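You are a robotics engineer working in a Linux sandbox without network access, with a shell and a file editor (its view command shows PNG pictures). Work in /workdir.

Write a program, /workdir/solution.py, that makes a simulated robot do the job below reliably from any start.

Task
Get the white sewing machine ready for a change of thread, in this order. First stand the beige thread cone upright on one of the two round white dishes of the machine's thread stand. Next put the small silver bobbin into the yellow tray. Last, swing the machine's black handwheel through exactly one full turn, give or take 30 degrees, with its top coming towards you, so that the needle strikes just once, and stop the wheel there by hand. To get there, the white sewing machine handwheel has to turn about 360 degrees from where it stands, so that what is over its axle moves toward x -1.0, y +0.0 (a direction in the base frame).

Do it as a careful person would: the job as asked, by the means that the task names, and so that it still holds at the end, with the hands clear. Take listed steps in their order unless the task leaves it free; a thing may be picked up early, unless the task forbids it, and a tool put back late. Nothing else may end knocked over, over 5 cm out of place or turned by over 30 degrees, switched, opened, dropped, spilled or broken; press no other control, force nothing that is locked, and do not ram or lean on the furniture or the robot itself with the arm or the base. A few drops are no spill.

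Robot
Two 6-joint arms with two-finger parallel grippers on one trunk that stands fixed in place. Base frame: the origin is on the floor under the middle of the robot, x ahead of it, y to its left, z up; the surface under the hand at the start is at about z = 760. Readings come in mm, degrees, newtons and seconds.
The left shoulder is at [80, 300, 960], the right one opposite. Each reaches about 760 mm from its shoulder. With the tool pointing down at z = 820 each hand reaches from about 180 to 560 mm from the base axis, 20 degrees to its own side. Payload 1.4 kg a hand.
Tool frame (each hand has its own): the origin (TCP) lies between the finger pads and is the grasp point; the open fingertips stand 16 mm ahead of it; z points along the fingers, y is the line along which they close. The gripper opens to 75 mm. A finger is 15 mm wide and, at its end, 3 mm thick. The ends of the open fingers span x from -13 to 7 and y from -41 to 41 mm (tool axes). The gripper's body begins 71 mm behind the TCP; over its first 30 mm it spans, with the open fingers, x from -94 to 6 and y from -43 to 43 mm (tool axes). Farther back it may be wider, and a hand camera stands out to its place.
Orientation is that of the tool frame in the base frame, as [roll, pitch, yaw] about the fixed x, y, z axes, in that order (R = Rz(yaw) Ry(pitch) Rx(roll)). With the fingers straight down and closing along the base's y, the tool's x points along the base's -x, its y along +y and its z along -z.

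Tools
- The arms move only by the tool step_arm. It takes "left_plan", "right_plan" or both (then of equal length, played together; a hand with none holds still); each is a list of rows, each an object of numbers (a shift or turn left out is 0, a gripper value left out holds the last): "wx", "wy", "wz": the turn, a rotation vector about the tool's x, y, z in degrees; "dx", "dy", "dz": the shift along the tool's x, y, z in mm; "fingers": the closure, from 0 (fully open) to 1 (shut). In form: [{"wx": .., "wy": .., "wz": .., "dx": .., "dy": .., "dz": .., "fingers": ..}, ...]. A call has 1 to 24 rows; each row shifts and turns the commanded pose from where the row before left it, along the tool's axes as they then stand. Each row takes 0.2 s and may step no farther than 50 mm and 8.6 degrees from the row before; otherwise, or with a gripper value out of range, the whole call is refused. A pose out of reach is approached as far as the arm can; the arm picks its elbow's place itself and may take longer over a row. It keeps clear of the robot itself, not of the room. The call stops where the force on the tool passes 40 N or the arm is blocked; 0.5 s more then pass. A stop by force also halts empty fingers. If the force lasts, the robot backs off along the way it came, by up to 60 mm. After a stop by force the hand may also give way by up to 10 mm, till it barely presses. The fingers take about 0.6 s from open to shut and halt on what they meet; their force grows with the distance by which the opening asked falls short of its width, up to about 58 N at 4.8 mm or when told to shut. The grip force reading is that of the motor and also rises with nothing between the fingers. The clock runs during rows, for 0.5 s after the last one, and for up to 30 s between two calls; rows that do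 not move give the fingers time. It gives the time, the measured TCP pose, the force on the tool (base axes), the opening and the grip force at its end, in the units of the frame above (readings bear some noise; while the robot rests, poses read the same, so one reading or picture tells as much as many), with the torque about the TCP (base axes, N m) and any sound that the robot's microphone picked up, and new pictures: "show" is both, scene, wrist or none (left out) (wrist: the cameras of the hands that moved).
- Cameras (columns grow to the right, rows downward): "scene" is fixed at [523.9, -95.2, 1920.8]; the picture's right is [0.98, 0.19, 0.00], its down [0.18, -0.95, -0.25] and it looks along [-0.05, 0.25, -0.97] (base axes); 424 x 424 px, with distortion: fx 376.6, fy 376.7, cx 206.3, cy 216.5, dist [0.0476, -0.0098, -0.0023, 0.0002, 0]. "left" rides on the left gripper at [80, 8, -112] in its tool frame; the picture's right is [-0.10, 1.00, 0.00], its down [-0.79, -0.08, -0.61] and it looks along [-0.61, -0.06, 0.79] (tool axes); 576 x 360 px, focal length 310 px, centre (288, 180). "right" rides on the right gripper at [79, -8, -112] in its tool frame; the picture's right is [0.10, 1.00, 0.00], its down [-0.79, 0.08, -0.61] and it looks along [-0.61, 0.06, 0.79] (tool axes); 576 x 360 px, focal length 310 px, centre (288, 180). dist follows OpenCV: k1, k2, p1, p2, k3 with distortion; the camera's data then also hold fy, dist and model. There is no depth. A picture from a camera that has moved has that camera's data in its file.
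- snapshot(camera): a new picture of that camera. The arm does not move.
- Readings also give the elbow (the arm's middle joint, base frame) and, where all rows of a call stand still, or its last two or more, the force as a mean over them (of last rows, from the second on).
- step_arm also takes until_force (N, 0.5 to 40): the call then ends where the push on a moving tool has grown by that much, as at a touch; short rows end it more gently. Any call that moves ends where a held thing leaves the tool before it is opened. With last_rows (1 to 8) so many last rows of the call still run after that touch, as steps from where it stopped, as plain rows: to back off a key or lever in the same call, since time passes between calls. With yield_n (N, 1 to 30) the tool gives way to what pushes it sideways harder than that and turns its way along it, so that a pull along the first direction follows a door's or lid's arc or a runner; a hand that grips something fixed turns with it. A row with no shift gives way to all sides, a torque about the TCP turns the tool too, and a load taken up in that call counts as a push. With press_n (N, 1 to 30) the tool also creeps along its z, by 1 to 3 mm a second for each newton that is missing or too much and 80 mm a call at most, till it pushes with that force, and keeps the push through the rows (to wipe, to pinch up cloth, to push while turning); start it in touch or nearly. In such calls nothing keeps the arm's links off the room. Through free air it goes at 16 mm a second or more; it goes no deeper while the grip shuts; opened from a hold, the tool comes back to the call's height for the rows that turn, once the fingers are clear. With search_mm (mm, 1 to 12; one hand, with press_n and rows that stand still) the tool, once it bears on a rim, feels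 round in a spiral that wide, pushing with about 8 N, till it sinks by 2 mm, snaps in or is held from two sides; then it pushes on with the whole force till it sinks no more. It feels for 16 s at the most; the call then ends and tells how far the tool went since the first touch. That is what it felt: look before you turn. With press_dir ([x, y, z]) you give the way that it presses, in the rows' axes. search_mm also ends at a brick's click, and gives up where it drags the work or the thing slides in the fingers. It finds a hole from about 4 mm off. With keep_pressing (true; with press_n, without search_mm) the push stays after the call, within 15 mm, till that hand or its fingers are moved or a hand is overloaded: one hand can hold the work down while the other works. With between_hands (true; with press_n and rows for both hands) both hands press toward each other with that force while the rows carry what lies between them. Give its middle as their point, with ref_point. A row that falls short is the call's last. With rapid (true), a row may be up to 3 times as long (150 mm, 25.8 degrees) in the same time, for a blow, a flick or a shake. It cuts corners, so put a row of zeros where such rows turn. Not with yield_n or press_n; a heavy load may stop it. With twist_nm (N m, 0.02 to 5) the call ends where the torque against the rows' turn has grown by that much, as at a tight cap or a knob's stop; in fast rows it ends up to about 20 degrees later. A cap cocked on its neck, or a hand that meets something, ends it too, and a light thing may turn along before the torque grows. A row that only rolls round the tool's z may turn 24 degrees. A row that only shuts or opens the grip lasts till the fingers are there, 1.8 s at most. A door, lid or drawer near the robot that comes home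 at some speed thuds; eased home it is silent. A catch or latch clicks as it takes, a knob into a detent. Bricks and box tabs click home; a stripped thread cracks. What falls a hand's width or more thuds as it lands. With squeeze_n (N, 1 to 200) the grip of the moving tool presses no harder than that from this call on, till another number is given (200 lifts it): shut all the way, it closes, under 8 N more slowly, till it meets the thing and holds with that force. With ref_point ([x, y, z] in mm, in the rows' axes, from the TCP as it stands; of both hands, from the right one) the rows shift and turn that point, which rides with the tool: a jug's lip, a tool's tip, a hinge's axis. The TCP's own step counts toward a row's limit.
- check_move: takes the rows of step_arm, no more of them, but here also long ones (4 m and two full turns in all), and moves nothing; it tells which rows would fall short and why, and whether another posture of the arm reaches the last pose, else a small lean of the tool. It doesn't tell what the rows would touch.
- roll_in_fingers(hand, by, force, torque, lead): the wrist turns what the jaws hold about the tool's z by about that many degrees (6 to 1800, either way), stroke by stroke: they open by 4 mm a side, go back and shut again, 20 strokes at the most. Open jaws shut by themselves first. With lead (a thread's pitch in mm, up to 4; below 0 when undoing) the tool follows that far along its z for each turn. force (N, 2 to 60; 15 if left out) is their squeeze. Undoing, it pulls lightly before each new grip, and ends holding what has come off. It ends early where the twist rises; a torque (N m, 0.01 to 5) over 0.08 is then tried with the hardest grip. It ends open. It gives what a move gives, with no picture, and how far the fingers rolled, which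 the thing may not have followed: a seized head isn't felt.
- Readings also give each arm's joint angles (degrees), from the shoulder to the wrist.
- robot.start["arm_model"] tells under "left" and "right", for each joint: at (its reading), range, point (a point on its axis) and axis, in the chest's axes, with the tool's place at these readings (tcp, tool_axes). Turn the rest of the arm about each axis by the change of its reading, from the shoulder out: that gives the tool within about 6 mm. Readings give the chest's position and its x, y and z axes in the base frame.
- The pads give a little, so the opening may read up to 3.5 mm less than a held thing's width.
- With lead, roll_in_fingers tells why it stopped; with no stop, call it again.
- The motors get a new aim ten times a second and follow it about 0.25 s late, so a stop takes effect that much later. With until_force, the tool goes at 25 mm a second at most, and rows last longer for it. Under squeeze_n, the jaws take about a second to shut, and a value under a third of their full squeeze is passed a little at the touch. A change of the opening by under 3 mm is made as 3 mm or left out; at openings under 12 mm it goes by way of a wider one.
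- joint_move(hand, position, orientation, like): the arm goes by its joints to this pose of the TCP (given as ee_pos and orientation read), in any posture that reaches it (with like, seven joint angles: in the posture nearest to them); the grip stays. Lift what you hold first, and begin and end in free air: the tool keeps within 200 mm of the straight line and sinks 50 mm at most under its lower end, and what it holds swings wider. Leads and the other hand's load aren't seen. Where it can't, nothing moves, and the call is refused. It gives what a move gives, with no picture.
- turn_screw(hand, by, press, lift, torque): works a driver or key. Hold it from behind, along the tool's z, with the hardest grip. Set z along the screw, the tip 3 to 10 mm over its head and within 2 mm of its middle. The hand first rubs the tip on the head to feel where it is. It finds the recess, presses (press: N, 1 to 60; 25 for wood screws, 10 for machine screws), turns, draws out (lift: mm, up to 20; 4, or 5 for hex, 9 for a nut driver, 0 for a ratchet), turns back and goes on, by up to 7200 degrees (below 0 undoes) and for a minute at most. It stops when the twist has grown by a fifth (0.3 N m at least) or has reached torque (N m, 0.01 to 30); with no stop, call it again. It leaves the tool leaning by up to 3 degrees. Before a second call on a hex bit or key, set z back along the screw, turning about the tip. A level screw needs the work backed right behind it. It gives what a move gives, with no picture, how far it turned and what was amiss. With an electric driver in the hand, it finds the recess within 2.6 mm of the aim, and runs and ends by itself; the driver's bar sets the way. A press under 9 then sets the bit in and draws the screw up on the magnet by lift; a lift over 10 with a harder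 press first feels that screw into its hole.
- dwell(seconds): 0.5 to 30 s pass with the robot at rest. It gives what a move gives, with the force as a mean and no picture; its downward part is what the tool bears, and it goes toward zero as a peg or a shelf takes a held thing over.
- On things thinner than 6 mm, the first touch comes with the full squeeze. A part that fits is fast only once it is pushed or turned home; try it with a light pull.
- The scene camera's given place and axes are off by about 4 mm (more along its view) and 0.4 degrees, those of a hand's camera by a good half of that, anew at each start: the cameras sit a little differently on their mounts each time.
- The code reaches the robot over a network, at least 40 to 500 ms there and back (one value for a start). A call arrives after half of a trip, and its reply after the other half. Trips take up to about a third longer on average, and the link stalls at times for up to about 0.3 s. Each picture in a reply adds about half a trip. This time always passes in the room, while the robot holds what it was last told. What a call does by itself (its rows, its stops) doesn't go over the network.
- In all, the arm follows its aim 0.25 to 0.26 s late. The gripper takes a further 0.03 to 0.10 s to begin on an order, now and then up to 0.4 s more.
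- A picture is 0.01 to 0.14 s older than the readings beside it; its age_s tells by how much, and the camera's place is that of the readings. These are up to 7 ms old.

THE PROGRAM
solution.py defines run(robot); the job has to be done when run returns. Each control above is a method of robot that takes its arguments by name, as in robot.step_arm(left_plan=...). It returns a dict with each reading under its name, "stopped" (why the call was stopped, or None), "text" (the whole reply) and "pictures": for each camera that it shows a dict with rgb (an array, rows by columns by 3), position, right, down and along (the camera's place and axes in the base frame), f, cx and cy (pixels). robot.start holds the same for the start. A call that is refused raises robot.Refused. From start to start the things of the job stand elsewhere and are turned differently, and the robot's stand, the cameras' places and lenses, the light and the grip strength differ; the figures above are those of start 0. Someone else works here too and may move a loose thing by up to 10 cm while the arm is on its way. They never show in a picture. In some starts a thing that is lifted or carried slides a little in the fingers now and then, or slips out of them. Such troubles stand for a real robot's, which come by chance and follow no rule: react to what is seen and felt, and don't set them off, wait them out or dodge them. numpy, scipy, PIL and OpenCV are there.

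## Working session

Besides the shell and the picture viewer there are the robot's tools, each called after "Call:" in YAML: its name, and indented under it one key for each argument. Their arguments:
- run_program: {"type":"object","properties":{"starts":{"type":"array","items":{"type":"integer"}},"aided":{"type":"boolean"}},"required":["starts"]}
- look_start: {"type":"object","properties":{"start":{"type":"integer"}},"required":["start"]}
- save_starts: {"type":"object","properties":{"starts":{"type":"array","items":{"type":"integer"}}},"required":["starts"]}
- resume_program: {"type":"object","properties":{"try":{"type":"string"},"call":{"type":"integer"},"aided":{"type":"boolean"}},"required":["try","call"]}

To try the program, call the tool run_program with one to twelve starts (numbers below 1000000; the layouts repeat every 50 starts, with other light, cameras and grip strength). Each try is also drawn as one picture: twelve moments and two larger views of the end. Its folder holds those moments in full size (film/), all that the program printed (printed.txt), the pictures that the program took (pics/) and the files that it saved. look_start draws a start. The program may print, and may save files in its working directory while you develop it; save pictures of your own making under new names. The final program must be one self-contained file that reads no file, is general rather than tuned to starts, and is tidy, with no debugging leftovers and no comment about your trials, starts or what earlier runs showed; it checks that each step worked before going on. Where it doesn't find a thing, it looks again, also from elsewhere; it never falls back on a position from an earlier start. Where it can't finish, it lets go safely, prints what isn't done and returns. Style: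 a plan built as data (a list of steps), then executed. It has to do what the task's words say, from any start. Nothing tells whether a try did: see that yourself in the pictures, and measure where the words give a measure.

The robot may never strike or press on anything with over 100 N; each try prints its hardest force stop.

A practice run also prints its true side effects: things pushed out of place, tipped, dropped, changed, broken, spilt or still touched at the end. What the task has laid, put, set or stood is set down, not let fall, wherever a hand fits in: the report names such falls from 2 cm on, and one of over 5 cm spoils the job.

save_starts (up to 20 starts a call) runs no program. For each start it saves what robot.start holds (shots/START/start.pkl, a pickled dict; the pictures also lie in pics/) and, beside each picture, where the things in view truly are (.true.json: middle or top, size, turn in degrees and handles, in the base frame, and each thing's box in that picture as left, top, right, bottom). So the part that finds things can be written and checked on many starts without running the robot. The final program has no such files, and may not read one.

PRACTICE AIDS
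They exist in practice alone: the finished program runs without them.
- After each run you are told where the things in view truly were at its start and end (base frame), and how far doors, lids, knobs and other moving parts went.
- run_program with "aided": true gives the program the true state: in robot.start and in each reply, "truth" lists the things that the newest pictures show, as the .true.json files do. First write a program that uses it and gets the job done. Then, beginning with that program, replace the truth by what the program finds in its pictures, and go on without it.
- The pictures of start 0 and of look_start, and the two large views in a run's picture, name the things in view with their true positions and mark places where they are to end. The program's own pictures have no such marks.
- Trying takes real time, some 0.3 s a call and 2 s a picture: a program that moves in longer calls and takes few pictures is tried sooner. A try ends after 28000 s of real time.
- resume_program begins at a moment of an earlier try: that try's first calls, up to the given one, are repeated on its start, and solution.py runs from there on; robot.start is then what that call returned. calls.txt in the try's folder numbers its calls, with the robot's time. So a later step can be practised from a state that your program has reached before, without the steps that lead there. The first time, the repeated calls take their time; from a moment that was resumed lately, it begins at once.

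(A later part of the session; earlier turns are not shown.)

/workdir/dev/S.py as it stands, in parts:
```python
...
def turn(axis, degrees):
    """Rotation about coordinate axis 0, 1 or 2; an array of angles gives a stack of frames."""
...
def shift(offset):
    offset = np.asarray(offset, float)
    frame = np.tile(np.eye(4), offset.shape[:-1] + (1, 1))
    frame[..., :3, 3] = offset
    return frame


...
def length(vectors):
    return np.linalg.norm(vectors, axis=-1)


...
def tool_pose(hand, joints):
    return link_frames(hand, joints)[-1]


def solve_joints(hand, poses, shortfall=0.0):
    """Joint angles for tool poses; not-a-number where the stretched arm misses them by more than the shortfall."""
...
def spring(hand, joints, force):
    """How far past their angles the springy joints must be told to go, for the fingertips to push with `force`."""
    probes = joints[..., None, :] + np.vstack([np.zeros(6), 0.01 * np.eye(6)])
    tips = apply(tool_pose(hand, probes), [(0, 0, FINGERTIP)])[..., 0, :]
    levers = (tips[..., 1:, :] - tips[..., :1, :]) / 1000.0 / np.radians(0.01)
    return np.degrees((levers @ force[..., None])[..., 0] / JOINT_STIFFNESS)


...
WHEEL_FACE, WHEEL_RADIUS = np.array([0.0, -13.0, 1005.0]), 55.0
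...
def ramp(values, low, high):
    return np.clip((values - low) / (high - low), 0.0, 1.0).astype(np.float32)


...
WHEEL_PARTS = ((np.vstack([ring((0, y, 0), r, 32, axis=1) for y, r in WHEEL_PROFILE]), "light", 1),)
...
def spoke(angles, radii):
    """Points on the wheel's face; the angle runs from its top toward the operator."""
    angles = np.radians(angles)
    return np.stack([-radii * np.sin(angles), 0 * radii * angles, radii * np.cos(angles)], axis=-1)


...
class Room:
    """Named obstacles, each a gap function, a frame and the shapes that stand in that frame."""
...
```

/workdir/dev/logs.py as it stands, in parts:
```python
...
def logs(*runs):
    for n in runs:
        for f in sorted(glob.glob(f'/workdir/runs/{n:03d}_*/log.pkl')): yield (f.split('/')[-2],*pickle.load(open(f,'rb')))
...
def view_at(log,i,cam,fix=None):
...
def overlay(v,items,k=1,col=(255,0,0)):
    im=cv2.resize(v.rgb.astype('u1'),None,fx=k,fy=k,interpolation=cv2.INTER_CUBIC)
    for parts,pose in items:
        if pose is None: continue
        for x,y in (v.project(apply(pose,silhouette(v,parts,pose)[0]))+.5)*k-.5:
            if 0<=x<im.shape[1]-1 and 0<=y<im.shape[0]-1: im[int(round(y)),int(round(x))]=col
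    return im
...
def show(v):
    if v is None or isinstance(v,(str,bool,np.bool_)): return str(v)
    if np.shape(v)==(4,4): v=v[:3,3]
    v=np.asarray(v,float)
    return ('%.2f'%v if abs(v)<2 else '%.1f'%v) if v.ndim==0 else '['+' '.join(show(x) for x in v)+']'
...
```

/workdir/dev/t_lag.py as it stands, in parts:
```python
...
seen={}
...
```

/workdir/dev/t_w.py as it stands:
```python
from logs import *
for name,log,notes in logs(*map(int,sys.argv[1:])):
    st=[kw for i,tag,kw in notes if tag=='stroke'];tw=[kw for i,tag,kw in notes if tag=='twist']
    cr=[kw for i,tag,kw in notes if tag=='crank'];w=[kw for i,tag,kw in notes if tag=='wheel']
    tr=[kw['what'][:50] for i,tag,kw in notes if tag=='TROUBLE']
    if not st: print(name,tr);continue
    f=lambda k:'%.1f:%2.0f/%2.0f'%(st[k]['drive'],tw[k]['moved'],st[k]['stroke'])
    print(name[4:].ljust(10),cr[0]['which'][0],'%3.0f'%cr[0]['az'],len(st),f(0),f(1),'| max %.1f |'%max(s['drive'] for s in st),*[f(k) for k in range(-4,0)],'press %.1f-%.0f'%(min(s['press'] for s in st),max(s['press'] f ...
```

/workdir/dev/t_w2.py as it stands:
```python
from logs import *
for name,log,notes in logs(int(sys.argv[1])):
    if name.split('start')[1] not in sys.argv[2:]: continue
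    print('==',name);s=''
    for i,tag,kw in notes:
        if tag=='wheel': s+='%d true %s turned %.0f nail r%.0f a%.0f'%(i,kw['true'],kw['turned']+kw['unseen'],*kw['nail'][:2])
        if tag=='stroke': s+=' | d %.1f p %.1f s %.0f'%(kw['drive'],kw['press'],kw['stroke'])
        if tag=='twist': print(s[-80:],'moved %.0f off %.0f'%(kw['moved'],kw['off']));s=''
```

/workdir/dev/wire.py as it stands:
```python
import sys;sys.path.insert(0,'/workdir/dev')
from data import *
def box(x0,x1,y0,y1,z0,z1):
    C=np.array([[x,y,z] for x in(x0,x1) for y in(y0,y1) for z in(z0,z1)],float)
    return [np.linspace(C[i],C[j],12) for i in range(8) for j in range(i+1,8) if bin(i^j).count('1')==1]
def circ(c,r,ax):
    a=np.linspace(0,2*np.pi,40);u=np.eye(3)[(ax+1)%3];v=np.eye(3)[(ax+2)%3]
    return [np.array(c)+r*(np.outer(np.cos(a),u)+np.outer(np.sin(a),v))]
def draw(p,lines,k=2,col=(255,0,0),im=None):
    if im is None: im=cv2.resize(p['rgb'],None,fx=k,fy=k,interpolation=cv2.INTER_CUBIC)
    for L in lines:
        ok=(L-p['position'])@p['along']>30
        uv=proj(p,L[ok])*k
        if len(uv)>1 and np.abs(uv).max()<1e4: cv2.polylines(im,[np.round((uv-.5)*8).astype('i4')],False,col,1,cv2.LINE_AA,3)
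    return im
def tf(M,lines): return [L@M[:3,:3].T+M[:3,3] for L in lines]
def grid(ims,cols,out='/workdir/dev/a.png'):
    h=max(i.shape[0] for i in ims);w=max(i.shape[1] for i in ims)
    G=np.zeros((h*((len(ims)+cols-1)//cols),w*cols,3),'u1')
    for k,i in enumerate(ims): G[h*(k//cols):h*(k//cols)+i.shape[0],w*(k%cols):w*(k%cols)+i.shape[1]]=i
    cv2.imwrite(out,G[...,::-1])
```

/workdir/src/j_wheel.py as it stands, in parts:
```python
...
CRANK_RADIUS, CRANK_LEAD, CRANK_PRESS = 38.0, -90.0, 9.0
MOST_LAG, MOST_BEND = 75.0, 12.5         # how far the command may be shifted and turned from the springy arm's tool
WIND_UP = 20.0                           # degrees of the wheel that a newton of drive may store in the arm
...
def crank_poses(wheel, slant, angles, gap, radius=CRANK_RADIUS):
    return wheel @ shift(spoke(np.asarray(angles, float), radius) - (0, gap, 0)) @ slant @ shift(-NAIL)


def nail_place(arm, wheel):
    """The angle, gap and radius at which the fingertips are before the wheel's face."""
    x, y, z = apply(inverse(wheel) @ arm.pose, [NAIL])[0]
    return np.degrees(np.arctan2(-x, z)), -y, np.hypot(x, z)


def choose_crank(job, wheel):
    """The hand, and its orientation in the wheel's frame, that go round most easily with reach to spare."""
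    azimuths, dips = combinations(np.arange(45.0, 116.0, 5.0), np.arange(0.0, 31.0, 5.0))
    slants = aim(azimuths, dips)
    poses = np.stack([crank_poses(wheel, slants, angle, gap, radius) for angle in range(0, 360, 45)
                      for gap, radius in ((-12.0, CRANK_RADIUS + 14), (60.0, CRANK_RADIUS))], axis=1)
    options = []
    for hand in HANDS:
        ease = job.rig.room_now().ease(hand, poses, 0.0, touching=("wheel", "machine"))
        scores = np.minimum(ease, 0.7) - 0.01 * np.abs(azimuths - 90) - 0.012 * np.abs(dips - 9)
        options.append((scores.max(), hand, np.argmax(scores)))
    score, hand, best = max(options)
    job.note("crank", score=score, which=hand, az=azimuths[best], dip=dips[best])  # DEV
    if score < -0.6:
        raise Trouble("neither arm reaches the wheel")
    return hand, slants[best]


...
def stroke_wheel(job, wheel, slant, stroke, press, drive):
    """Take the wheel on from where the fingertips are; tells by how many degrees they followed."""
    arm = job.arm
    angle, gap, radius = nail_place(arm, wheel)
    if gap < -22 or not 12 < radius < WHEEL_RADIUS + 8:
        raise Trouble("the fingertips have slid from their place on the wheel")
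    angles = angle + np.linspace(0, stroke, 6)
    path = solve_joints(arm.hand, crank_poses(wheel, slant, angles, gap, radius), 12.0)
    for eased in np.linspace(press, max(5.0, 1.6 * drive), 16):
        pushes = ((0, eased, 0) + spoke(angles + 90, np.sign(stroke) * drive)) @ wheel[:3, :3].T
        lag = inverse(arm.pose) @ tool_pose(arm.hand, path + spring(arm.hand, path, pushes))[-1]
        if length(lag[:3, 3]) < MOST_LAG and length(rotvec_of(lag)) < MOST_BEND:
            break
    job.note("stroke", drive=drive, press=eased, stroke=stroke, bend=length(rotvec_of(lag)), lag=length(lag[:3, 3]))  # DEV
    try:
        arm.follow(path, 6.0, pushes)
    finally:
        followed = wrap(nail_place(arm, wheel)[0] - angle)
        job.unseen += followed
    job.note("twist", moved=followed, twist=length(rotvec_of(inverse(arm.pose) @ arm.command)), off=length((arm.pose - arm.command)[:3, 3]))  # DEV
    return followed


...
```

```bash
cd /workdir; python - <<'E'
def sub(f,a,b):
    s=open(f).read(); assert s.count(a)==1,(f,a); open(f,'w').write(s.replace(a,b))
f='src/j_wheel.py'
sub(f,'''    """The hand, and its orientation in the wheel's frame, that go round most easily with reach to spare."""
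''','''    """The hand, and its orientation in the wheel's frame, that go round most easily and give least under the push."""
''')
sub(f,'''    poses = np.stack([crank_poses(wheel, slants, angle, gap, radius) for angle in range(0, 360, 45)
                      for gap, radius in ((-12.0, CRANK_RADIUS + 14), (60.0, CRANK_RADIUS))], axis=1)
''','''    angles = np.arange(0.0, 360.0, 45.0)
    pressing = crank_poses(wheel, slants[:, None], angles, -12.0, CRANK_RADIUS + 14)
    poses = np.concatenate([pressing, crank_poses(wheel, slants[:, None], angles, 60.0)], axis=1)
''')
sub(f,'''        scores = np.minimum(ease, 0.7) - 0.01 * np.abs(azimuths - 90) - 0.012 * np.abs(dips - 9)
''','''        joints = solve_joints(hand, pressing)
        commands = tool_pose(hand, joints + spring(hand, joints, crank_pushes(wheel, angles, CRANK_PRESS, 3.0)))
        lags = np.nan_to_num(length((commands - pressing)[..., :3, 3])).max(axis=1)
        scores = (np.minimum(ease, 0.7) - 0.01 * np.abs(azimuths - 90) - 0.012 * np.abs(dips - 9)
                  - 0.5 * ramp(lags, MOST_LAG - 15, MOST_LAG))
''')
sub(f,'''def nail_place(''','''def crank_pushes(wheel, angles, press, drive):
    return ((0, press, 0) + spoke(angles + 90, drive)) @ wheel[:3, :3].T


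def nail_place(''')
sub(f,"pushes = ((0, eased, 0) + spoke(angles + 90, np.sign(stroke) * drive)) @ wheel[:3, :3].T","pushes = crank_pushes(wheel, angles, eased, np.sign(stroke) * drive)")
sub(f,"max(5.0, 1.6 * drive), 16)","max(7.5, 1.6 * drive), 12)")
sub(f,"75.0, 12.5 ","78.0, 14.0 ")
E
python dev/build.py dev dev/x_wheel.py; cd dev; cat >> t_lag.py <<'E'
class J:
    def __init__(s,M): s.rig=s;s.M=M
    def room_now(s): return Room(s.M)
    def note(s,tag,**kw): print(kw)
for ((x,y),a),ss in sorted(seen.items()):
    M=shift([x,y,0])@turn(2,a+90);print(x,y,end=' ');choose_crank(J(M),M@shift(WHEEL_FACE))
E
python t_lag.py | tail -9
```

```text
485.0 -99.0 {'score': np.float64(0.528), 'which': 'right', 'az': np.float64(80.0), 'dip': np.float64(15.0)}
485.0 51.0 {'score': np.float64(0.688), 'which': 'right', 'az': np.float64(90.0), 'dip': np.float64(10.0)}
485.0 101.0 {'score': np.float64(0.688), 'which': 'right', 'az': np.float64(90.0), 'dip': np.float64(10.0)}
535.0 -49.0 {'score': np.float64(0.588), 'which': 'right', 'az': np.float64(80.0), 'dip': np.float64(10.0)}
535.0 51.0 {'score': np.float64(0.688), 'which': 'right', 'az': np.float64(90.0), 'dip': np.float64(10.0)}
535.0 251.0 {'score': np.float64(0.043299520647719816), 'which': 'left', 'az': np.float64(50.0), 'dip': np.float64(10.0)}
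535.0 351.0 {'score': np.float64(0.32799999999999996), 'which': 'left', 'az': np.float64(60.0), 'dip': np.float64(15.0)}
551.0 -535.0 {'score': np.float64(0.688), 'which': 'right', 'az': np.float64(90.0), 'dip': np.float64(10.0)}
697.0 -60.0 {'score': np.float64(0.688), 'which': 'right', 'az': np.float64(90.0), 'dip': np.float64(10.0)}
```

Call:
run_program:
  starts: [392,403,425,441]
  aided: true

```text
start 392: the program ran to its end; ended at 86 s after 54 calls; force stops 0; side effects: none; picture: runs/066_start392/film.png
truly, at the start (base frame, mm): thread cone middle [568.0, 187.0, 853.0], turned 109.0 degrees; white sewing machine thread stand top [765.0, 80.0, 966.0], turned -90.0 degrees; bobbin middle [380.0, 166.0, 785.0], turned -50.0 degrees; finished tray top [327.0, 414.0, 783.0], turned 79.0 degrees; white sewing machine handwheel middle [535.0, 251.0, 1005.0], turned to -0.0 degrees (shut 0.0, open 360.0); oil can middle [500.0, -300.0, 853.0], turned 130.0 degrees; thread cone middle [380.0, -170.0, 845.0], turned 177.0 degrees; parts tray middle [327.0, 414.0, 789.0], turned 79.0 degrees; white sewing machine reverse lever middle [457.0, 348.0, 855.0], turned to 0.0 degrees (shut 0.0, open 30.0); white sewing machine stitch dial middle [465.0, 335.0, 930.0], turned to 90.0 degrees (shut 0.0, open 180.0); notepad middle [420.0, -440.0, 764.0], turned 100.0 degrees; seam tape roll middle [550.0, -180.0, 766.0], turned 90.0 degrees; white sewing machine table power switch middle [275.0, 170.0, 685.0], turned to 0.0 degrees (shut 0.0, open 90.0); thread cone middle [680.0, -320.0, 833.0], turned -179.0 degrees; thread cone middle [700.0, -200.0, 833.0], turned 27.0 degrees; white sewing machine bobbin cover middle [535.0, 553.0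, 799.0], slid to 0.0 (shut 0.0, open 70.0)
truly, at the end (base frame, mm): thread cone middle [568.0, 187.0, 853.0], turned 109.0 degrees; white sewing machine thread stand top [765.0, 80.0, 966.0], turned -90.0 degrees; bobbin middle [380.0, 166.0, 785.0], turned -50.0 degrees; finished tray top [327.0, 414.0, 783.0], turned 79.0 degrees; white sewing machine handwheel middle [535.0, 251.0, 1005.0], turned to 350.9 degrees (shut 0.0, open 360.0); parts tray middle [327.0, 414.0, 789.0], turned 79.0 degrees; white sewing machine stitch dial middle [465.0, 335.0, 930.0], turned to 90.0 degrees (shut 0.0, open 180.0); thread cone middle [380.0, -170.0, 845.0], turned 177.0 degrees; white sewing machine reverse lever middle [457.0, 348.0, 855.0], turned to 0.0 degrees (shut 0.0, open 30.0); oil can middle [500.0, -300.0, 853.0], turned 130.0 degrees; notepad middle [420.0, -440.0, 764.0], turned 100.0 degrees; seam tape roll middle [550.0, -180.0, 766.0], turned 90.0 degrees
truly, parts that move: white sewing machine handwheel turns from 0 (shut) to 360 (open) degrees: -0 at the start, -0.3 to 351 on the way, 350.9 at the end; white sewing machine reverse lever turns from 0 (shut) to 30 (open) degrees: 0 at the start, 0 to 0 on the way, 0 at the end; white sewing machine stitch dial turns from 0 (shut) to 180 (open) degrees: 90 at the start, 90 to 90 on the way, 90 at the end; white sewing machine table power switch turns from 0 (shut) to 90 (open) degrees: 0 at the start, 0 to 0 on the way, 0 at the end; white sewing machine bobbin cover slides from 0 (shut) to 70 (open) mm: 0 at the start, 0 to 0 on the way, 0 at the end
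Done.

start 403: the program ran to its end; ended at 99 s after 54 calls; force stops 0; side effects: none; picture: runs/066_start403/film.png
truly, at the start (base frame, mm): thread cone middle [559.0, 17.0, 853.0], turned 39.0 degrees; white sewing machine thread stand top [765.0, 80.0, 966.0], turned -90.0 degrees; bobbin middle [373.0, 164.0, 785.0], turned -171.0 degrees; finished tray top [325.0, 267.0, 783.0], turned 90.0 degrees; white sewing machine handwheel middle [535.0, 251.0, 1005.0], turned to -0.0 degrees (shut 0.0, open 360.0); parts tray middle [325.0, 267.0, 789.0], turned 90.0 degrees; oil can middle [500.0, -300.0, 853.0], turned 130.0 degrees; thread cone middle [380.0, -170.0, 845.0], turned 177.0 degrees; white sewing machine reverse lever middle [457.0, 348.0, 855.0], turned to 0.0 degrees (shut 0.0, open 30.0); white sewing machine stitch dial middle [465.0, 335.0, 930.0], turned to 90.0 degrees (shut 0.0, open 180.0); notepad middle [420.0, -440.0, 764.0], turned 100.0 degrees; seam tape roll middle [550.0, -180.0, 766.0], turned 90.0 degrees; white sewing machine table power switch middle [275.0, 170.0, 685.0], turned to 0.0 degrees (shut 0.0, open 90.0); thread cone middle [680.0, -320.0, 833.0], turned -179.0 degrees; thread cone middle [700.0, -200.0, 833.0], turned 27.0 degrees; white sewing machine bobbin cover middle [535.0, 553.0, 799.0], slid to 0.0 (shut 0.0, open 70.0)
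truly, at the end (base frame, mm): thread cone middle [559.0, 17.0, 853.0], turned 39.0 degrees; white sewing machine thread stand top [765.0, 80.0, 966.0], turned -90.0 degrees; bobbin middle [373.0, 164.0, 785.0], turned -171.0 degrees; finished tray top [325.0, 267.0, 783.0], turned 90.0 degrees; white sewing machine handwheel middle [535.0, 251.0, 1005.0], turned to 351.5 degrees (shut 0.0, open 360.0); white sewing machine stitch dial middle [465.0, 335.0, 930.0], turned to 90.0 degrees (shut 0.0, open 180.0); thread cone middle [380.0, -170.0, 845.0], turned 177.0 degrees; white sewing machine reverse lever middle [457.0, 348.0, 855.0], turned to 0.0 degrees (shut 0.0, open 30.0); parts tray middle [325.0, 267.0, 789.0], turned 90.0 degrees; oil can middle [500.0, -300.0, 853.0], turned 130.0 degrees; notepad middle [420.0, -440.0, 764.0], turned 100.0 degrees; white sewing machine foot lifter middle [496.0, 715.0, 912.0], turned to -0.0 degrees (shut 0.0, open 60.0); seam tape roll middle [550.0, -180.0, 766.0], turned 90.0 degrees; white sewing machine table power switch middle [275.0, 170.0, 685.0], turned to 0.0 degrees (shut 0.0, open 90.0)
truly, parts that move: white sewing machine handwheel turns from 0 (shut) to 360 (open) degrees: -0 at the start, -0 to 351.5 on the way, 351.5 at the end; white sewing machine reverse lever turns from 0 (shut) to 30 (open) degrees: 0 at the start, 0 to 0 on the way, 0 at the end; white sewing machine stitch dial turns from 0 (shut) to 180 (open) degrees: 90 at the start, 90 to 90 on the way, 90 at the end; white sewing machine table power switch turns from 0 (shut) to 90 (open) degrees: 0 at the start, 0 to 0 on the way, 0 at the end; white sewing machine bobbin cover slides from 0 (shut) to 70 (open) mm: 0 at the start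, 0 to 0 on the way, 0 at the end; white sewing machine foot lifter turns from 0 (shut) to 60 (open) degrees: -0 at the start, -0 to -0 on the way, -0 at the end
Done.

start 425: the program ran to its end; ended at 162 s after 70 calls; force stops 0; side effects: none; picture: runs/066_start425/film.png
truly, at the start (base frame, mm): thread cone middle [644.0, 57.0, 853.0], turned -119.0 degrees; white sewing machine thread stand top [765.0, 80.0, 966.0], turned -90.0 degrees; bobbin middle [423.0, 80.0, 785.0], turned -4.0 degrees; finished tray top [328.0, 281.0, 783.0], turned 72.0 degrees; white sewing machine handwheel middle [535.0, 251.0, 1005.0], turned to -0.0 degrees (shut 0.0, open 360.0); parts tray middle [328.0, 281.0, 789.0], turned 72.0 degrees; oil can middle [500.0, -300.0, 853.0], turned 130.0 degrees; thread cone middle [380.0, -170.0, 845.0], turned 177.0 degrees; white sewing machine reverse lever middle [457.0, 348.0, 855.0], turned to 0.0 degrees (shut 0.0, open 30.0); white sewing machine stitch dial middle [465.0, 335.0, 930.0], turned to 90.0 degrees (shut 0.0, open 180.0); notepad middle [420.0, -440.0, 764.0], turned 100.0 degrees; seam tape roll middle [550.0, -180.0, 766.0], turned 90.0 degrees; white sewing machine table power switch middle [275.0, 170.0, 685.0], turned to 0.0 degrees (shut 0.0, open 90.0); thread cone middle [680.0, -320.0, 833.0], turned -179.0 degrees; thread cone middle [700.0, -200.0, 833.0], turned 27.0 degrees; white sewing machine bobbin cover middle [535.0, 553.0, 799.0], slid to 0.0 (shut 0.0, open 70.0)
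truly, at the end (base frame, mm): thread cone middle [644.0, 57.0, 853.0], turned -119.0 degrees; white sewing machine thread stand top [765.0, 80.0, 966.0], turned -90.0 degrees; bobbin middle [423.0, 80.0, 785.0], turned -4.0 degrees; finished tray top [328.0, 281.0, 783.0], turned 72.0 degrees; white sewing machine handwheel middle [535.0, 251.0, 1005.0], turned to 351.8 degrees (shut 0.0, open 360.0); thread cone middle [380.0, -170.0, 845.0], turned 177.0 degrees; oil can middle [500.0, -300.0, 853.0], turned 130.0 degrees; notepad middle [420.0, -440.0, 764.0], turned 100.0 degrees; white sewing machine stitch dial middle [465.0, 335.0, 930.0], turned to 90.0 degrees (shut 0.0, open 180.0); parts tray middle [328.0, 281.0, 789.0], turned 72.0 degrees; white sewing machine reverse lever middle [457.0, 348.0, 855.0], turned to 0.0 degrees (shut 0.0, open 30.0); seam tape roll middle [550.0, -180.0, 766.0], turned 90.0 degrees; white sewing machine foot lifter middle [496.0, 715.0, 912.0], turned to -0.0 degrees (shut 0.0, open 60.0); white sewing machine bobbin cover middle [535.0, 553.0, 799.0], slid to 0.0 (shut 0.0, open 70.0)
truly, parts that move: white sewing machine handwheel turns from 0 (shut) to 360 (open) degrees: -0 at the start, -0.2 to 351.8 on the way, 351.8 at the end; white sewing machine reverse lever turns from 0 (shut) to 30 (open) degrees: 0 at the start, 0 to 0 on the way, 0 at the end; white sewing machine stitch dial turns from 0 (shut) to 180 (open) degrees: 90 at the start, 90 to 90 on the way, 90 at the end; white sewing machine table power switch turns from 0 (shut) to 90 (open) degrees: 0 at the start, 0 to 0 on the way, 0 at the end; white sewing machine bobbin cover slides from 0 (shut) to 70 (open) mm: 0 at the start, 0 to 0 on the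 way, 0 at the end; white sewing machine foot lifter turns from 0 (shut) to 60 (open) degrees: -0 at the start, -0 to -0 on the way, -0 at the end
turn the handwheel once: the fingertips have slid from their place on the wheel
Done.

start 441: the program ran to its end; ended at 130 s after 71 calls; force stops 0; side effects: none; picture: runs/066_start441/film.png
truly, at the start (base frame, mm): thread cone middle [552.0, 174.0, 853.0], turned -117.0 degrees; white sewing machine thread stand top [765.0, 80.0, 966.0], turned -90.0 degrees; bobbin middle [326.0, 7.0, 785.0], turned 143.0 degrees; finished tray top [377.0, 186.0, 783.0], turned 12.0 degrees; white sewing machine handwheel middle [535.0, 251.0, 1005.0], turned to -0.0 degrees (shut 0.0, open 360.0); oil can middle [500.0, -300.0, 853.0], turned 130.0 degrees; thread cone middle [380.0, -170.0, 845.0], turned 177.0 degrees; white sewing machine reverse lever middle [457.0, 348.0, 855.0], turned to 0.0 degrees (shut 0.0, open 30.0); parts tray middle [377.0, 186.0, 789.0], turned 12.0 degrees; white sewing machine stitch dial middle [465.0, 335.0, 930.0], turned to 90.0 degrees (shut 0.0, open 180.0); notepad middle [420.0, -440.0, 764.0], turned 100.0 degrees; seam tape roll middle [550.0, -180.0, 766.0], turned 90.0 degrees; white sewing machine table power switch middle [275.0, 170.0, 685.0], turned to 0.0 degrees (shut 0.0, open 90.0); thread cone middle [680.0, -320.0, 833.0], turned -179.0 degrees; thread cone middle [700.0, -200.0, 833.0], turned 27.0 degrees; white sewing machine bobbin cover middle [535.0, 553.0, 799.0], slid to 0.0 (shut 0.0, open 70.0)
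truly, at the end (base frame, mm): thread cone middle [552.0, 174.0, 853.0], turned -117.0 degrees; white sewing machine thread stand top [765.0, 80.0, 966.0], turned -90.0 degrees; bobbin middle [326.0, 7.0, 785.0], turned 143.0 degrees; finished tray top [377.0, 186.0, 783.0], turned 12.0 degrees; white sewing machine handwheel middle [535.0, 251.0, 1005.0], turned to 350.1 degrees (shut 0.0, open 360.0); white sewing machine stitch dial middle [465.0, 335.0, 930.0], turned to 90.0 degrees (shut 0.0, open 180.0); thread cone middle [380.0, -170.0, 845.0], turned 177.0 degrees; white sewing machine reverse lever middle [457.0, 348.0, 855.0], turned to 0.0 degrees (shut 0.0, open 30.0); oil can middle [500.0, -300.0, 853.0], turned 130.0 degrees; notepad middle [420.0, -440.0, 764.0], turned 100.0 degrees; parts tray middle [377.0, 186.0, 789.0], turned 12.0 degrees; white sewing machine foot lifter middle [496.0, 715.0, 912.0], turned to -0.0 degrees (shut 0.0, open 60.0); seam tape roll middle [550.0, -180.0, 766.0], turned 90.0 degrees
truly, parts that move: white sewing machine handwheel turns from 0 (shut) to 360 (open) degrees: -0 at the start, -0.6 to 350.1 on the way, 350.1 at the end; white sewing machine reverse lever turns from 0 (shut) to 30 (open) degrees: 0 at the start, 0 to 0 on the way, 0 at the end; white sewing machine stitch dial turns from 0 (shut) to 180 (open) degrees: 90 at the start, 90 to 90 on the way, 90 at the end; white sewing machine table power switch turns from 0 (shut) to 90 (open) degrees: 0 at the start, 0 to 0 on the way, 0 at the end; white sewing machine bobbin cover slides from 0 (shut) to 70 (open) mm: 0 at the start, 0 to 0 on the way, 0 at the end; white sewing machine foot lifter turns from 0 (shut) to 60 (open) degrees: -0 at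 the start, -0 to -0 on the way, -0 at the end
turn the handwheel once: the fingertips have slid from their place on the wheel
Done.
```

```bash
cd /workdir/dev; python t_w.py 66; python t_w2.py 66 441 392
```

```text
start392   l  50 16 2.3:22/25 2.4:21/25 | max 3.6 | 3.6:26/25 3.6:34/25 3.2:24/17 2.7:10/ 7 press 9.0-11 off 60 end 351 [350.9] []
start403   l  50 16 2.3:22/25 2.4:23/25 | max 3.3 | 3.3:28/25 3.1:33/24 2.7:11/10 2.7:12/ 7 press 9.0-10 off 59 end 351 [351.5] []
start425   l  50 16 2.3:24/25 2.3:23/25 | max 3.4 | 3.3:34/25 2.9:30/18 2.3: 5/ 8 2.4: 7/ 7 press 9.0-10 off 60 end 348 [351.8] ['the fingertips have slid from their place on the w']
start441   l  50 16 2.3:21/25 2.5:16/25 | max 3.6 | 3.6:26/25 3.5:36/25 3.1:27/16 2.6:12/ 7 press 9.0-10 off 60 end 348 [350.1] ['the fingertips have slid from their place on the w']
== 066_start392
0] turned 6 nail r37 a9714 true [-0.3] turned 12 nail r36 a91 | d 2.3 p 9.0 s 25 moved 22 off 39
16 true [18.5] turned 31 nail r37 a114 | d 2.4 p 9.3 s 25 moved 21 off 39
18 true [35.9] turned 52 nail r38 a134 | d 2.6 p 9.3 s 25 moved 24 off 40
20 true [57.2] turned 75 nail r39 a158 | d 2.6 p 9.3 s 25 moved 21 off 41
22 true [76.7] turned 96 nail r40 a179 | d 2.8 p 9.3 s 25 moved 23 off 44
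24 true [99.0] turned 119 nail r41 a202 | d 2.9 p 9.3 s 25 moved 24 off 48
26 true [123.2] turned 143 nail r42 a226 | d 2.9 p 9.3 s 25 moved 28 off 52
28 true [152.7] turned 172 nail r43 a254 | d 2.8 p 9.3 s 25 moved 21 off 56
30 true [173.6] turned 193 nail r44 a275 | d 2.9 p 9.3 s 25 moved 20 off 57
32 true [194.8] turned 213 nail r44 a295 | d 3.1 p 9.3 s 25 moved 22 off 57
34 true [217.4] turned 209 nail r44 a317 | d 3.3 p 10.3 s 25 moved 21 off 60
36 true [239.9] turned 231 nail r43 a338 | d 3.4 p 9.9 s 25 moved 20 off 56
38 true [261.3] turned 254 nail r42 a358 | d 3.6 p 9.7 s 25 moved 26 off 52
40 true [288.2] turned 284 nail r40 a24 | d 3.6 p 10.6 s 25 moved 34 off 52
42 true [321.3] turned 318 nail r38 a58 | d 3.2 p 10.6 s 17 moved 24 off 50
44 true [341.8] turned 348 nail r37 a82 | d 2.7 p 10.1 s 7 moved 10 off 47
== 066_start441
.0] turned 6 nail r38 a9514 true [-0.6] turned 6 nail r39 a92 | d 2.3 p 9.0 s 25 moved 21 off 37
16 true [14.4] turned 23 nail r41 a113 | d 2.5 p 9.3 s 25 moved 16 off 7
turned 37 nail r37 a12935 true [30.0] turned 50 nail r37 a126 | d 2.3 p 9.0 s 25 moved 21 off 37
37 true [47.0] turned 71 nail r40 a146 | d 2.5 p 9.0 s 25 moved 18 off 38
39 true [64.5] turned 89 nail r44 a165 | d 2.7 p 9.0 s 25 moved 20 off 40
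41 true [85.0] turned 108 nail r48 a184 | d 3.0 p 9.0 s 25 moved 22 off 44
43 true [108.9] turned 130 nail r52 a206 | d 3.1 p 9.0 s 25 moved 28 off 48
45 true [142.0] turned 158 nail r53 a233 | d 3.0 p 9.0 s 25 moved 29 off 50
47 true [177.0] turned 187 nail r53 a262 | d 2.8 p 9.0 s 25 moved 21 off 55
49 true [201.2] turned 207 nail r51 a283 | d 3.0 p 9.0 s 25 moved 19 off 57
51 true [222.9] turned 213 nail r49 a302 | d 3.2 p 10.1 s 25 moved 21 off 60
53 true [245.0] turned 235 nail r46 a323 | d 3.4 p 10.0 s 25 moved 21 off 58
55 true [267.2] turned 260 nail r43 a344 | d 3.6 p 9.7 s 25 moved 26 off 53
57 true [291.0] turned 287 nail r39 a10 | d 3.5 p 9.6 s 25 moved 36 off 48
59 true [320.6] turned 321 nail r35 a46 | d 3.1 p 9.8 s 16 moved 27 off 45
61 true [340.7] turned 345 nail r33 a73 | d 2.6 p 10.0 s 7 moved 12 off 45
```

```bash
cd /workdir/dev; cat > t_w3.py <<'E'
from logs import *
rows=[]
for name,log,notes in logs(int(sys.argv[1])):
    if name.split('start')[1] not in sys.argv[2:]: continue
    ims=[]
    for i,tag,kw in [n for n in notes if n[1]=='wheel'][:5]:
        v,r=view_at(log,i,kw['hand'],kw['fixes'][kw['hand']])
        im=overlay(v,[(WHEEL_PARTS,kw['seen'])])
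        ims.append(cv2.resize(im[:,90:490].copy(),None,fx=.75,fy=.75))
        print(name,i,show(kw['wheel']),show(kw['seen']),kw['mark'],kw['true'],show(kw['nail']))
    rows.append(np.hstack(ims))
cv2.imwrite('a.png',np.vstack(rows)[...,::-1])
E
python t_w3.py 66 441 425 392; python logs.py 66 TROUBLE twist | sed -n '/425/,/441/p' | head -5
```

```text
066_start392 8 [530.0 240.3 1005.0] [545.9 246.6 1003.0] 185.0 [-0.0] [37.8 89.5 -69.6]
066_start392 11 [545.9 246.6 1003.0] [540.4 242.4 997.4] 191.0 [-0.0] [37.4 96.9 -19.9]
066_start392 14 [540.4 243.9 997.4] [531.2 240.2 995.1] 197.0 [-0.3] [36.0 91.4 0.00]
066_start392 16 [540.4 243.9 997.4] [541.9 247.0 995.7] 216.0 [18.5] [36.9 113.6 -0.00]
066_start392 18 [540.4 244.2 997.4] None None [35.9] [37.8 134.1 0.00]
066_start425 8 [527.5 237.4 1005.0] [540.5 237.3 1013.8] 192.0 [-0.0] [39.5 91.1 -67.3]
066_start425 10 [540.5 237.3 1013.8] [529.8 236.2 1009.1] 196.0 [-0.0] [38.8 104.1 -20.6]
066_start425 13 [529.8 242.0 1009.1] [531.8 240.3 1010.1] 197.0 [-0.2] [40.1 102.1 -0.00]
066_start425 15 [529.8 242.8 1009.1] [530.8 243.7 1007.1] 222.0 [17.9] [43.9 125.9 -0.00]
066_start425 17 [529.8 242.7 1009.1] [521.5 237.9 1002.2] 239.0 [38.3] [48.7 148.5 -0.00]
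066_start441 8 [533.4 235.6 1005.0] [535.8 240.2 1008.7] 185.0 [-0.0] [38.8 89.9 -69.7]
066_start441 11 [535.8 240.2 1008.7] [527.1 237.1 1005.9] 191.0 [-0.0] [38.4 95.4 -19.1]
066_start441 14 [527.1 243.7 1005.9] [527.6 240.5 1005.3] 191.0 [-0.6] [38.8 92.2 0.00]
066_start441 16 [527.1 243.4 1005.9] [524.9 239.4 1004.1] 208.0 [14.4] [40.9 113.0 0.00]
066_start441 18 [527.1 273.2 1005.9] None None [31.8] [51.0 129.4 -0.00]
== 066_start425
14 46s twist moved=23.8 twist=8.3 off=35.7
16 49s twist moved=22.6 twist=8.4 off=36.8
18 52s twist moved=21.1 twist=9.0 off=40.6
20 56s twist moved=21.5 twist=9.2 off=44.4
```

View /workdir/dev/a.png

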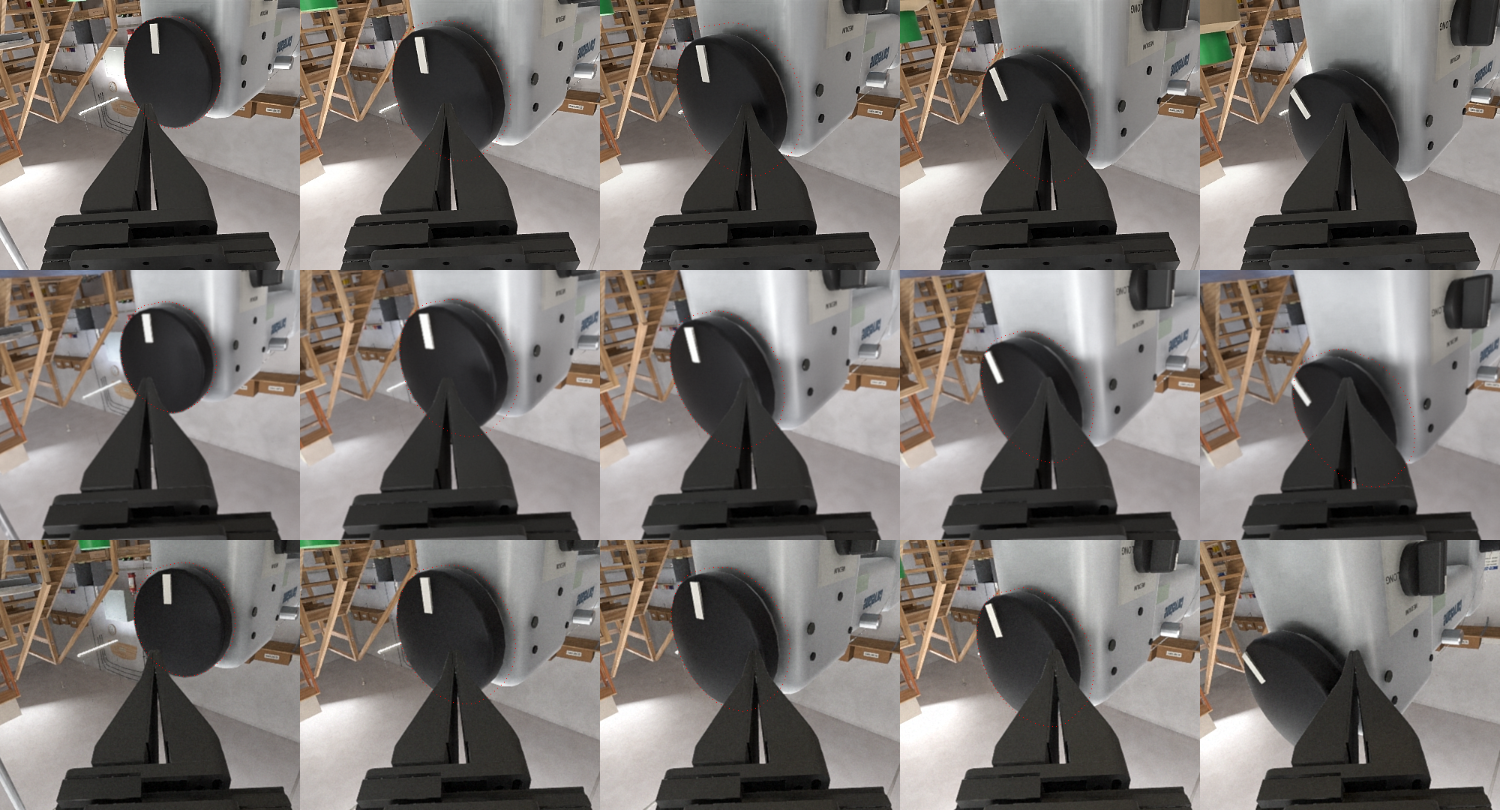

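```bash
cd /workdir; cat > dev/x_lead.py <<'E'

PLAN = [PLAN[0], PLAN[-1]._replace(tries=3)]
CRANK_LEAD = 90.0
E
cp src/j_wheel.py dev/j_wheel_lagchoice.py
sed -i 's/- 0.5 \* ramp(lags/- 0.0 * ramp(lags/' src/j_wheel.py
python dev/build.py dev dev/x_lead.py
```

```text
(no output)
```

Call:
run_program:
  starts: [392,425,441]
  aided: true

```text
start 392: the program ran to its end; ended at 131 s after 73 calls; force stops 0; side effects: none; picture: runs/067_start392/film.png
truly, at the start (base frame, mm): thread cone middle [568.0, 187.0, 853.0], turned 109.0 degrees; white sewing machine thread stand top [765.0, 80.0, 966.0], turned -90.0 degrees; bobbin middle [380.0, 166.0, 785.0], turned -50.0 degrees; finished tray top [327.0, 414.0, 783.0], turned 79.0 degrees; white sewing machine handwheel middle [535.0, 251.0, 1005.0], turned to -0.0 degrees (shut 0.0, open 360.0); oil can middle [500.0, -300.0, 853.0], turned 130.0 degrees; thread cone middle [380.0, -170.0, 845.0], turned 177.0 degrees; parts tray middle [327.0, 414.0, 789.0], turned 79.0 degrees; white sewing machine reverse lever middle [457.0, 348.0, 855.0], turned to 0.0 degrees (shut 0.0, open 30.0); white sewing machine stitch dial middle [465.0, 335.0, 930.0], turned to 90.0 degrees (shut 0.0, open 180.0); notepad middle [420.0, -440.0, 764.0], turned 100.0 degrees; seam tape roll middle [550.0, -180.0, 766.0], turned 90.0 degrees; white sewing machine table power switch middle [275.0, 170.0, 685.0], turned to 0.0 degrees (shut 0.0, open 90.0); thread cone middle [680.0, -320.0, 833.0], turned -179.0 degrees; thread cone middle [700.0, -200.0, 833.0], turned 27.0 degrees; white sewing machine bobbin cover middle [535.0, 553.0, 799.0], slid to 0.0 (shut 0.0, open 70.0)
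truly, at the end (base frame, mm): thread cone middle [568.0, 187.0, 853.0], turned 109.0 degrees; white sewing machine thread stand top [765.0, 80.0, 966.0], turned -90.0 degrees; bobbin middle [380.0, 166.0, 785.0], turned -50.0 degrees; finished tray top [327.0, 414.0, 783.0], turned 79.0 degrees; white sewing machine handwheel middle [535.0, 251.0, 1005.0], turned to 364.7 degrees (shut 0.0, open 360.0); parts tray middle [327.0, 414.0, 789.0], turned 79.0 degrees; white sewing machine stitch dial middle [465.0, 335.0, 930.0], turned to 90.0 degrees (shut 0.0, open 180.0); thread cone middle [380.0, -170.0, 845.0], turned 177.0 degrees; white sewing machine reverse lever middle [457.0, 348.0, 855.0], turned to 0.0 degrees (shut 0.0, open 30.0); oil can middle [500.0, -300.0, 853.0], turned 130.0 degrees; notepad middle [420.0, -440.0, 764.0], turned 100.0 degrees; white sewing machine bobbin cover middle [535.0, 553.0, 799.0], slid to 0.0 (shut 0.0, open 70.0); seam tape roll middle [550.0, -180.0, 766.0], turned 90.0 degrees; white sewing machine table power switch middle [275.0, 170.0, 685.0], turned to 0.0 degrees (shut 0.0, open 90.0)
truly, parts that move: white sewing machine handwheel turns from 0 (shut) to 360 (open) degrees: -0 at the start, -1.1 to 365 on the way, 364.7 at the end; white sewing machine reverse lever turns from 0 (shut) to 30 (open) degrees: 0 at the start, 0 to 0 on the way, 0 at the end; white sewing machine stitch dial turns from 0 (shut) to 180 (open) degrees: 90 at the start, 90 to 90 on the way, 90 at the end; white sewing machine table power switch turns from 0 (shut) to 90 (open) degrees: 0 at the start, 0 to 0 on the way, 0 at the end; white sewing machine bobbin cover slides from 0 (shut) to 70 (open) mm: 0 at the start, 0 to 0 on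 the way, 0 at the end; white sewing machine foot lifter turns from 0 (shut) to 60 (open) degrees: -0 at the start, -0 to -0 on the way, -0 at the end
turn the handwheel once: the fingertips have slid from their place on the wheel
Done.

start 425: the program ran to its end; ended at 116 s after 54 calls; force stops 0; side effects: none; picture: runs/067_start425/film.png
truly, at the start (base frame, mm): thread cone middle [644.0, 57.0, 853.0], turned -119.0 degrees; white sewing machine thread stand top [765.0, 80.0, 966.0], turned -90.0 degrees; bobbin middle [423.0, 80.0, 785.0], turned -4.0 degrees; finished tray top [328.0, 281.0, 783.0], turned 72.0 degrees; white sewing machine handwheel middle [535.0, 251.0, 1005.0], turned to -0.0 degrees (shut 0.0, open 360.0); parts tray middle [328.0, 281.0, 789.0], turned 72.0 degrees; oil can middle [500.0, -300.0, 853.0], turned 130.0 degrees; thread cone middle [380.0, -170.0, 845.0], turned 177.0 degrees; white sewing machine reverse lever middle [457.0, 348.0, 855.0], turned to 0.0 degrees (shut 0.0, open 30.0); white sewing machine stitch dial middle [465.0, 335.0, 930.0], turned to 90.0 degrees (shut 0.0, open 180.0); notepad middle [420.0, -440.0, 764.0], turned 100.0 degrees; seam tape roll middle [550.0, -180.0, 766.0], turned 90.0 degrees; white sewing machine table power switch middle [275.0, 170.0, 685.0], turned to 0.0 degrees (shut 0.0, open 90.0); thread cone middle [680.0, -320.0, 833.0], turned -179.0 degrees; thread cone middle [700.0, -200.0, 833.0], turned 27.0 degrees; white sewing machine bobbin cover middle [535.0, 553.0, 799.0], slid to 0.0 (shut 0.0, open 70.0)
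truly, at the end (base frame, mm): thread cone middle [644.0, 57.0, 853.0], turned -119.0 degrees; white sewing machine thread stand top [765.0, 80.0, 966.0], turned -90.0 degrees; bobbin middle [423.0, 80.0, 785.0], turned -4.0 degrees; finished tray top [328.0, 281.0, 783.0], turned 72.0 degrees; white sewing machine handwheel middle [535.0, 251.0, 1005.0], turned to 363.2 degrees (shut 0.0, open 360.0); thread cone middle [380.0, -170.0, 845.0], turned 177.0 degrees; oil can middle [500.0, -300.0, 853.0], turned 130.0 degrees; notepad middle [420.0, -440.0, 764.0], turned 100.0 degrees; white sewing machine stitch dial middle [465.0, 335.0, 930.0], turned to 90.0 degrees (shut 0.0, open 180.0); parts tray middle [328.0, 281.0, 789.0], turned 72.0 degrees; white sewing machine reverse lever middle [457.0, 348.0, 855.0], turned to 0.0 degrees (shut 0.0, open 30.0); seam tape roll middle [550.0, -180.0, 766.0], turned 90.0 degrees; white sewing machine foot lifter middle [496.0, 715.0, 912.0], turned to -0.0 degrees (shut 0.0, open 60.0)
truly, parts that move: white sewing machine handwheel turns from 0 (shut) to 360 (open) degrees: -0 at the start, -0 to 363.2 on the way, 363.2 at the end; white sewing machine reverse lever turns from 0 (shut) to 30 (open) degrees: 0 at the start, 0 to 0 on the way, 0 at the end; white sewing machine stitch dial turns from 0 (shut) to 180 (open) degrees: 90 at the start, 90 to 90 on the way, 90 at the end; white sewing machine table power switch turns from 0 (shut) to 90 (open) degrees: 0 at the start, 0 to 0 on the way, 0 at the end; white sewing machine bobbin cover slides from 0 (shut) to 70 (open) mm: 0 at the start, 0 to 0 on the way, 0 at the end; white sewing machine foot lifter turns from 0 (shut) to 60 (open) degrees: -0 at the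 start, -0 to -0 on the way, -0 at the end
Done.

start 441: the program ran to its end; ended at 159 s after 88 calls; force stops 0; side effects: none; picture: runs/067_start441/film.png
truly, at the start (base frame, mm): thread cone middle [552.0, 174.0, 853.0], turned -117.0 degrees; white sewing machine thread stand top [765.0, 80.0, 966.0], turned -90.0 degrees; bobbin middle [326.0, 7.0, 785.0], turned 143.0 degrees; finished tray top [377.0, 186.0, 783.0], turned 12.0 degrees; white sewing machine handwheel middle [535.0, 251.0, 1005.0], turned to -0.0 degrees (shut 0.0, open 360.0); oil can middle [500.0, -300.0, 853.0], turned 130.0 degrees; thread cone middle [380.0, -170.0, 845.0], turned 177.0 degrees; white sewing machine reverse lever middle [457.0, 348.0, 855.0], turned to 0.0 degrees (shut 0.0, open 30.0); parts tray middle [377.0, 186.0, 789.0], turned 12.0 degrees; white sewing machine stitch dial middle [465.0, 335.0, 930.0], turned to 90.0 degrees (shut 0.0, open 180.0); notepad middle [420.0, -440.0, 764.0], turned 100.0 degrees; seam tape roll middle [550.0, -180.0, 766.0], turned 90.0 degrees; white sewing machine table power switch middle [275.0, 170.0, 685.0], turned to 0.0 degrees (shut 0.0, open 90.0); thread cone middle [680.0, -320.0, 833.0], turned -179.0 degrees; thread cone middle [700.0, -200.0, 833.0], turned 27.0 degrees; white sewing machine bobbin cover middle [535.0, 553.0, 799.0], slid to 0.0 (shut 0.0, open 70.0)
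truly, at the end (base frame, mm): thread cone middle [552.0, 174.0, 853.0], turned -117.0 degrees; white sewing machine thread stand top [765.0, 80.0, 966.0], turned -90.0 degrees; bobbin middle [326.0, 7.0, 785.0], turned 143.0 degrees; finished tray top [377.0, 186.0, 783.0], turned 12.0 degrees; white sewing machine handwheel middle [535.0, 251.0, 1005.0], turned to 352.2 degrees (shut 0.0, open 360.0); white sewing machine stitch dial middle [465.0, 335.0, 930.0], turned to 90.0 degrees (shut 0.0, open 180.0); thread cone middle [380.0, -170.0, 845.0], turned 177.0 degrees; white sewing machine reverse lever middle [457.0, 348.0, 855.0], turned to 0.0 degrees (shut 0.0, open 30.0); oil can middle [500.0, -300.0, 853.0], turned 130.0 degrees; notepad middle [420.0, -440.0, 764.0], turned 100.0 degrees; parts tray middle [377.0, 186.0, 789.0], turned 12.0 degrees; seam tape roll middle [550.0, -180.0, 766.0], turned 90.0 degrees; white sewing machine bobbin cover middle [535.0, 553.0, 799.0], slid to 0.0 (shut 0.0, open 70.0); white sewing machine foot lifter middle [496.0, 715.0, 912.0], turned to -0.0 degrees (shut 0.0, open 60.0); white sewing machine table power switch middle [275.0, 170.0, 685.0], turned to 0.0 degrees (shut 0.0, open 90.0)
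truly, parts that move: white sewing machine handwheel turns from 0 (shut) to 360 (open) degrees: -0 at the start, -0.9 to 352.2 on the way, 352.2 at the end; white sewing machine reverse lever turns from 0 (shut) to 30 (open) degrees: 0 at the start, 0 to 0 on the way, 0 at the end; white sewing machine stitch dial turns from 0 (shut) to 180 (open) degrees: 90 at the start, 90 to 90 on the way, 90 at the end; white sewing machine table power switch turns from 0 (shut) to 90 (open) degrees: 0 at the start, 0 to 0 on the way, 0 at the end; white sewing machine bobbin cover slides from 0 (shut) to 70 (open) mm: 0 at the start, 0 to 0 on the way, 0 at the end; white sewing machine foot lifter turns from 0 (shut) to 60 (open) degrees: -0 at the start, -0 to -0 on the way, -0 at the end
turn the handwheel once: the fingertips have slid from their place on the wheel
turn the handwheel once: stopped in row 3 (right hand): the arm was blocked (hand on something outside); the commanded pose is now the measured one
Done.
```

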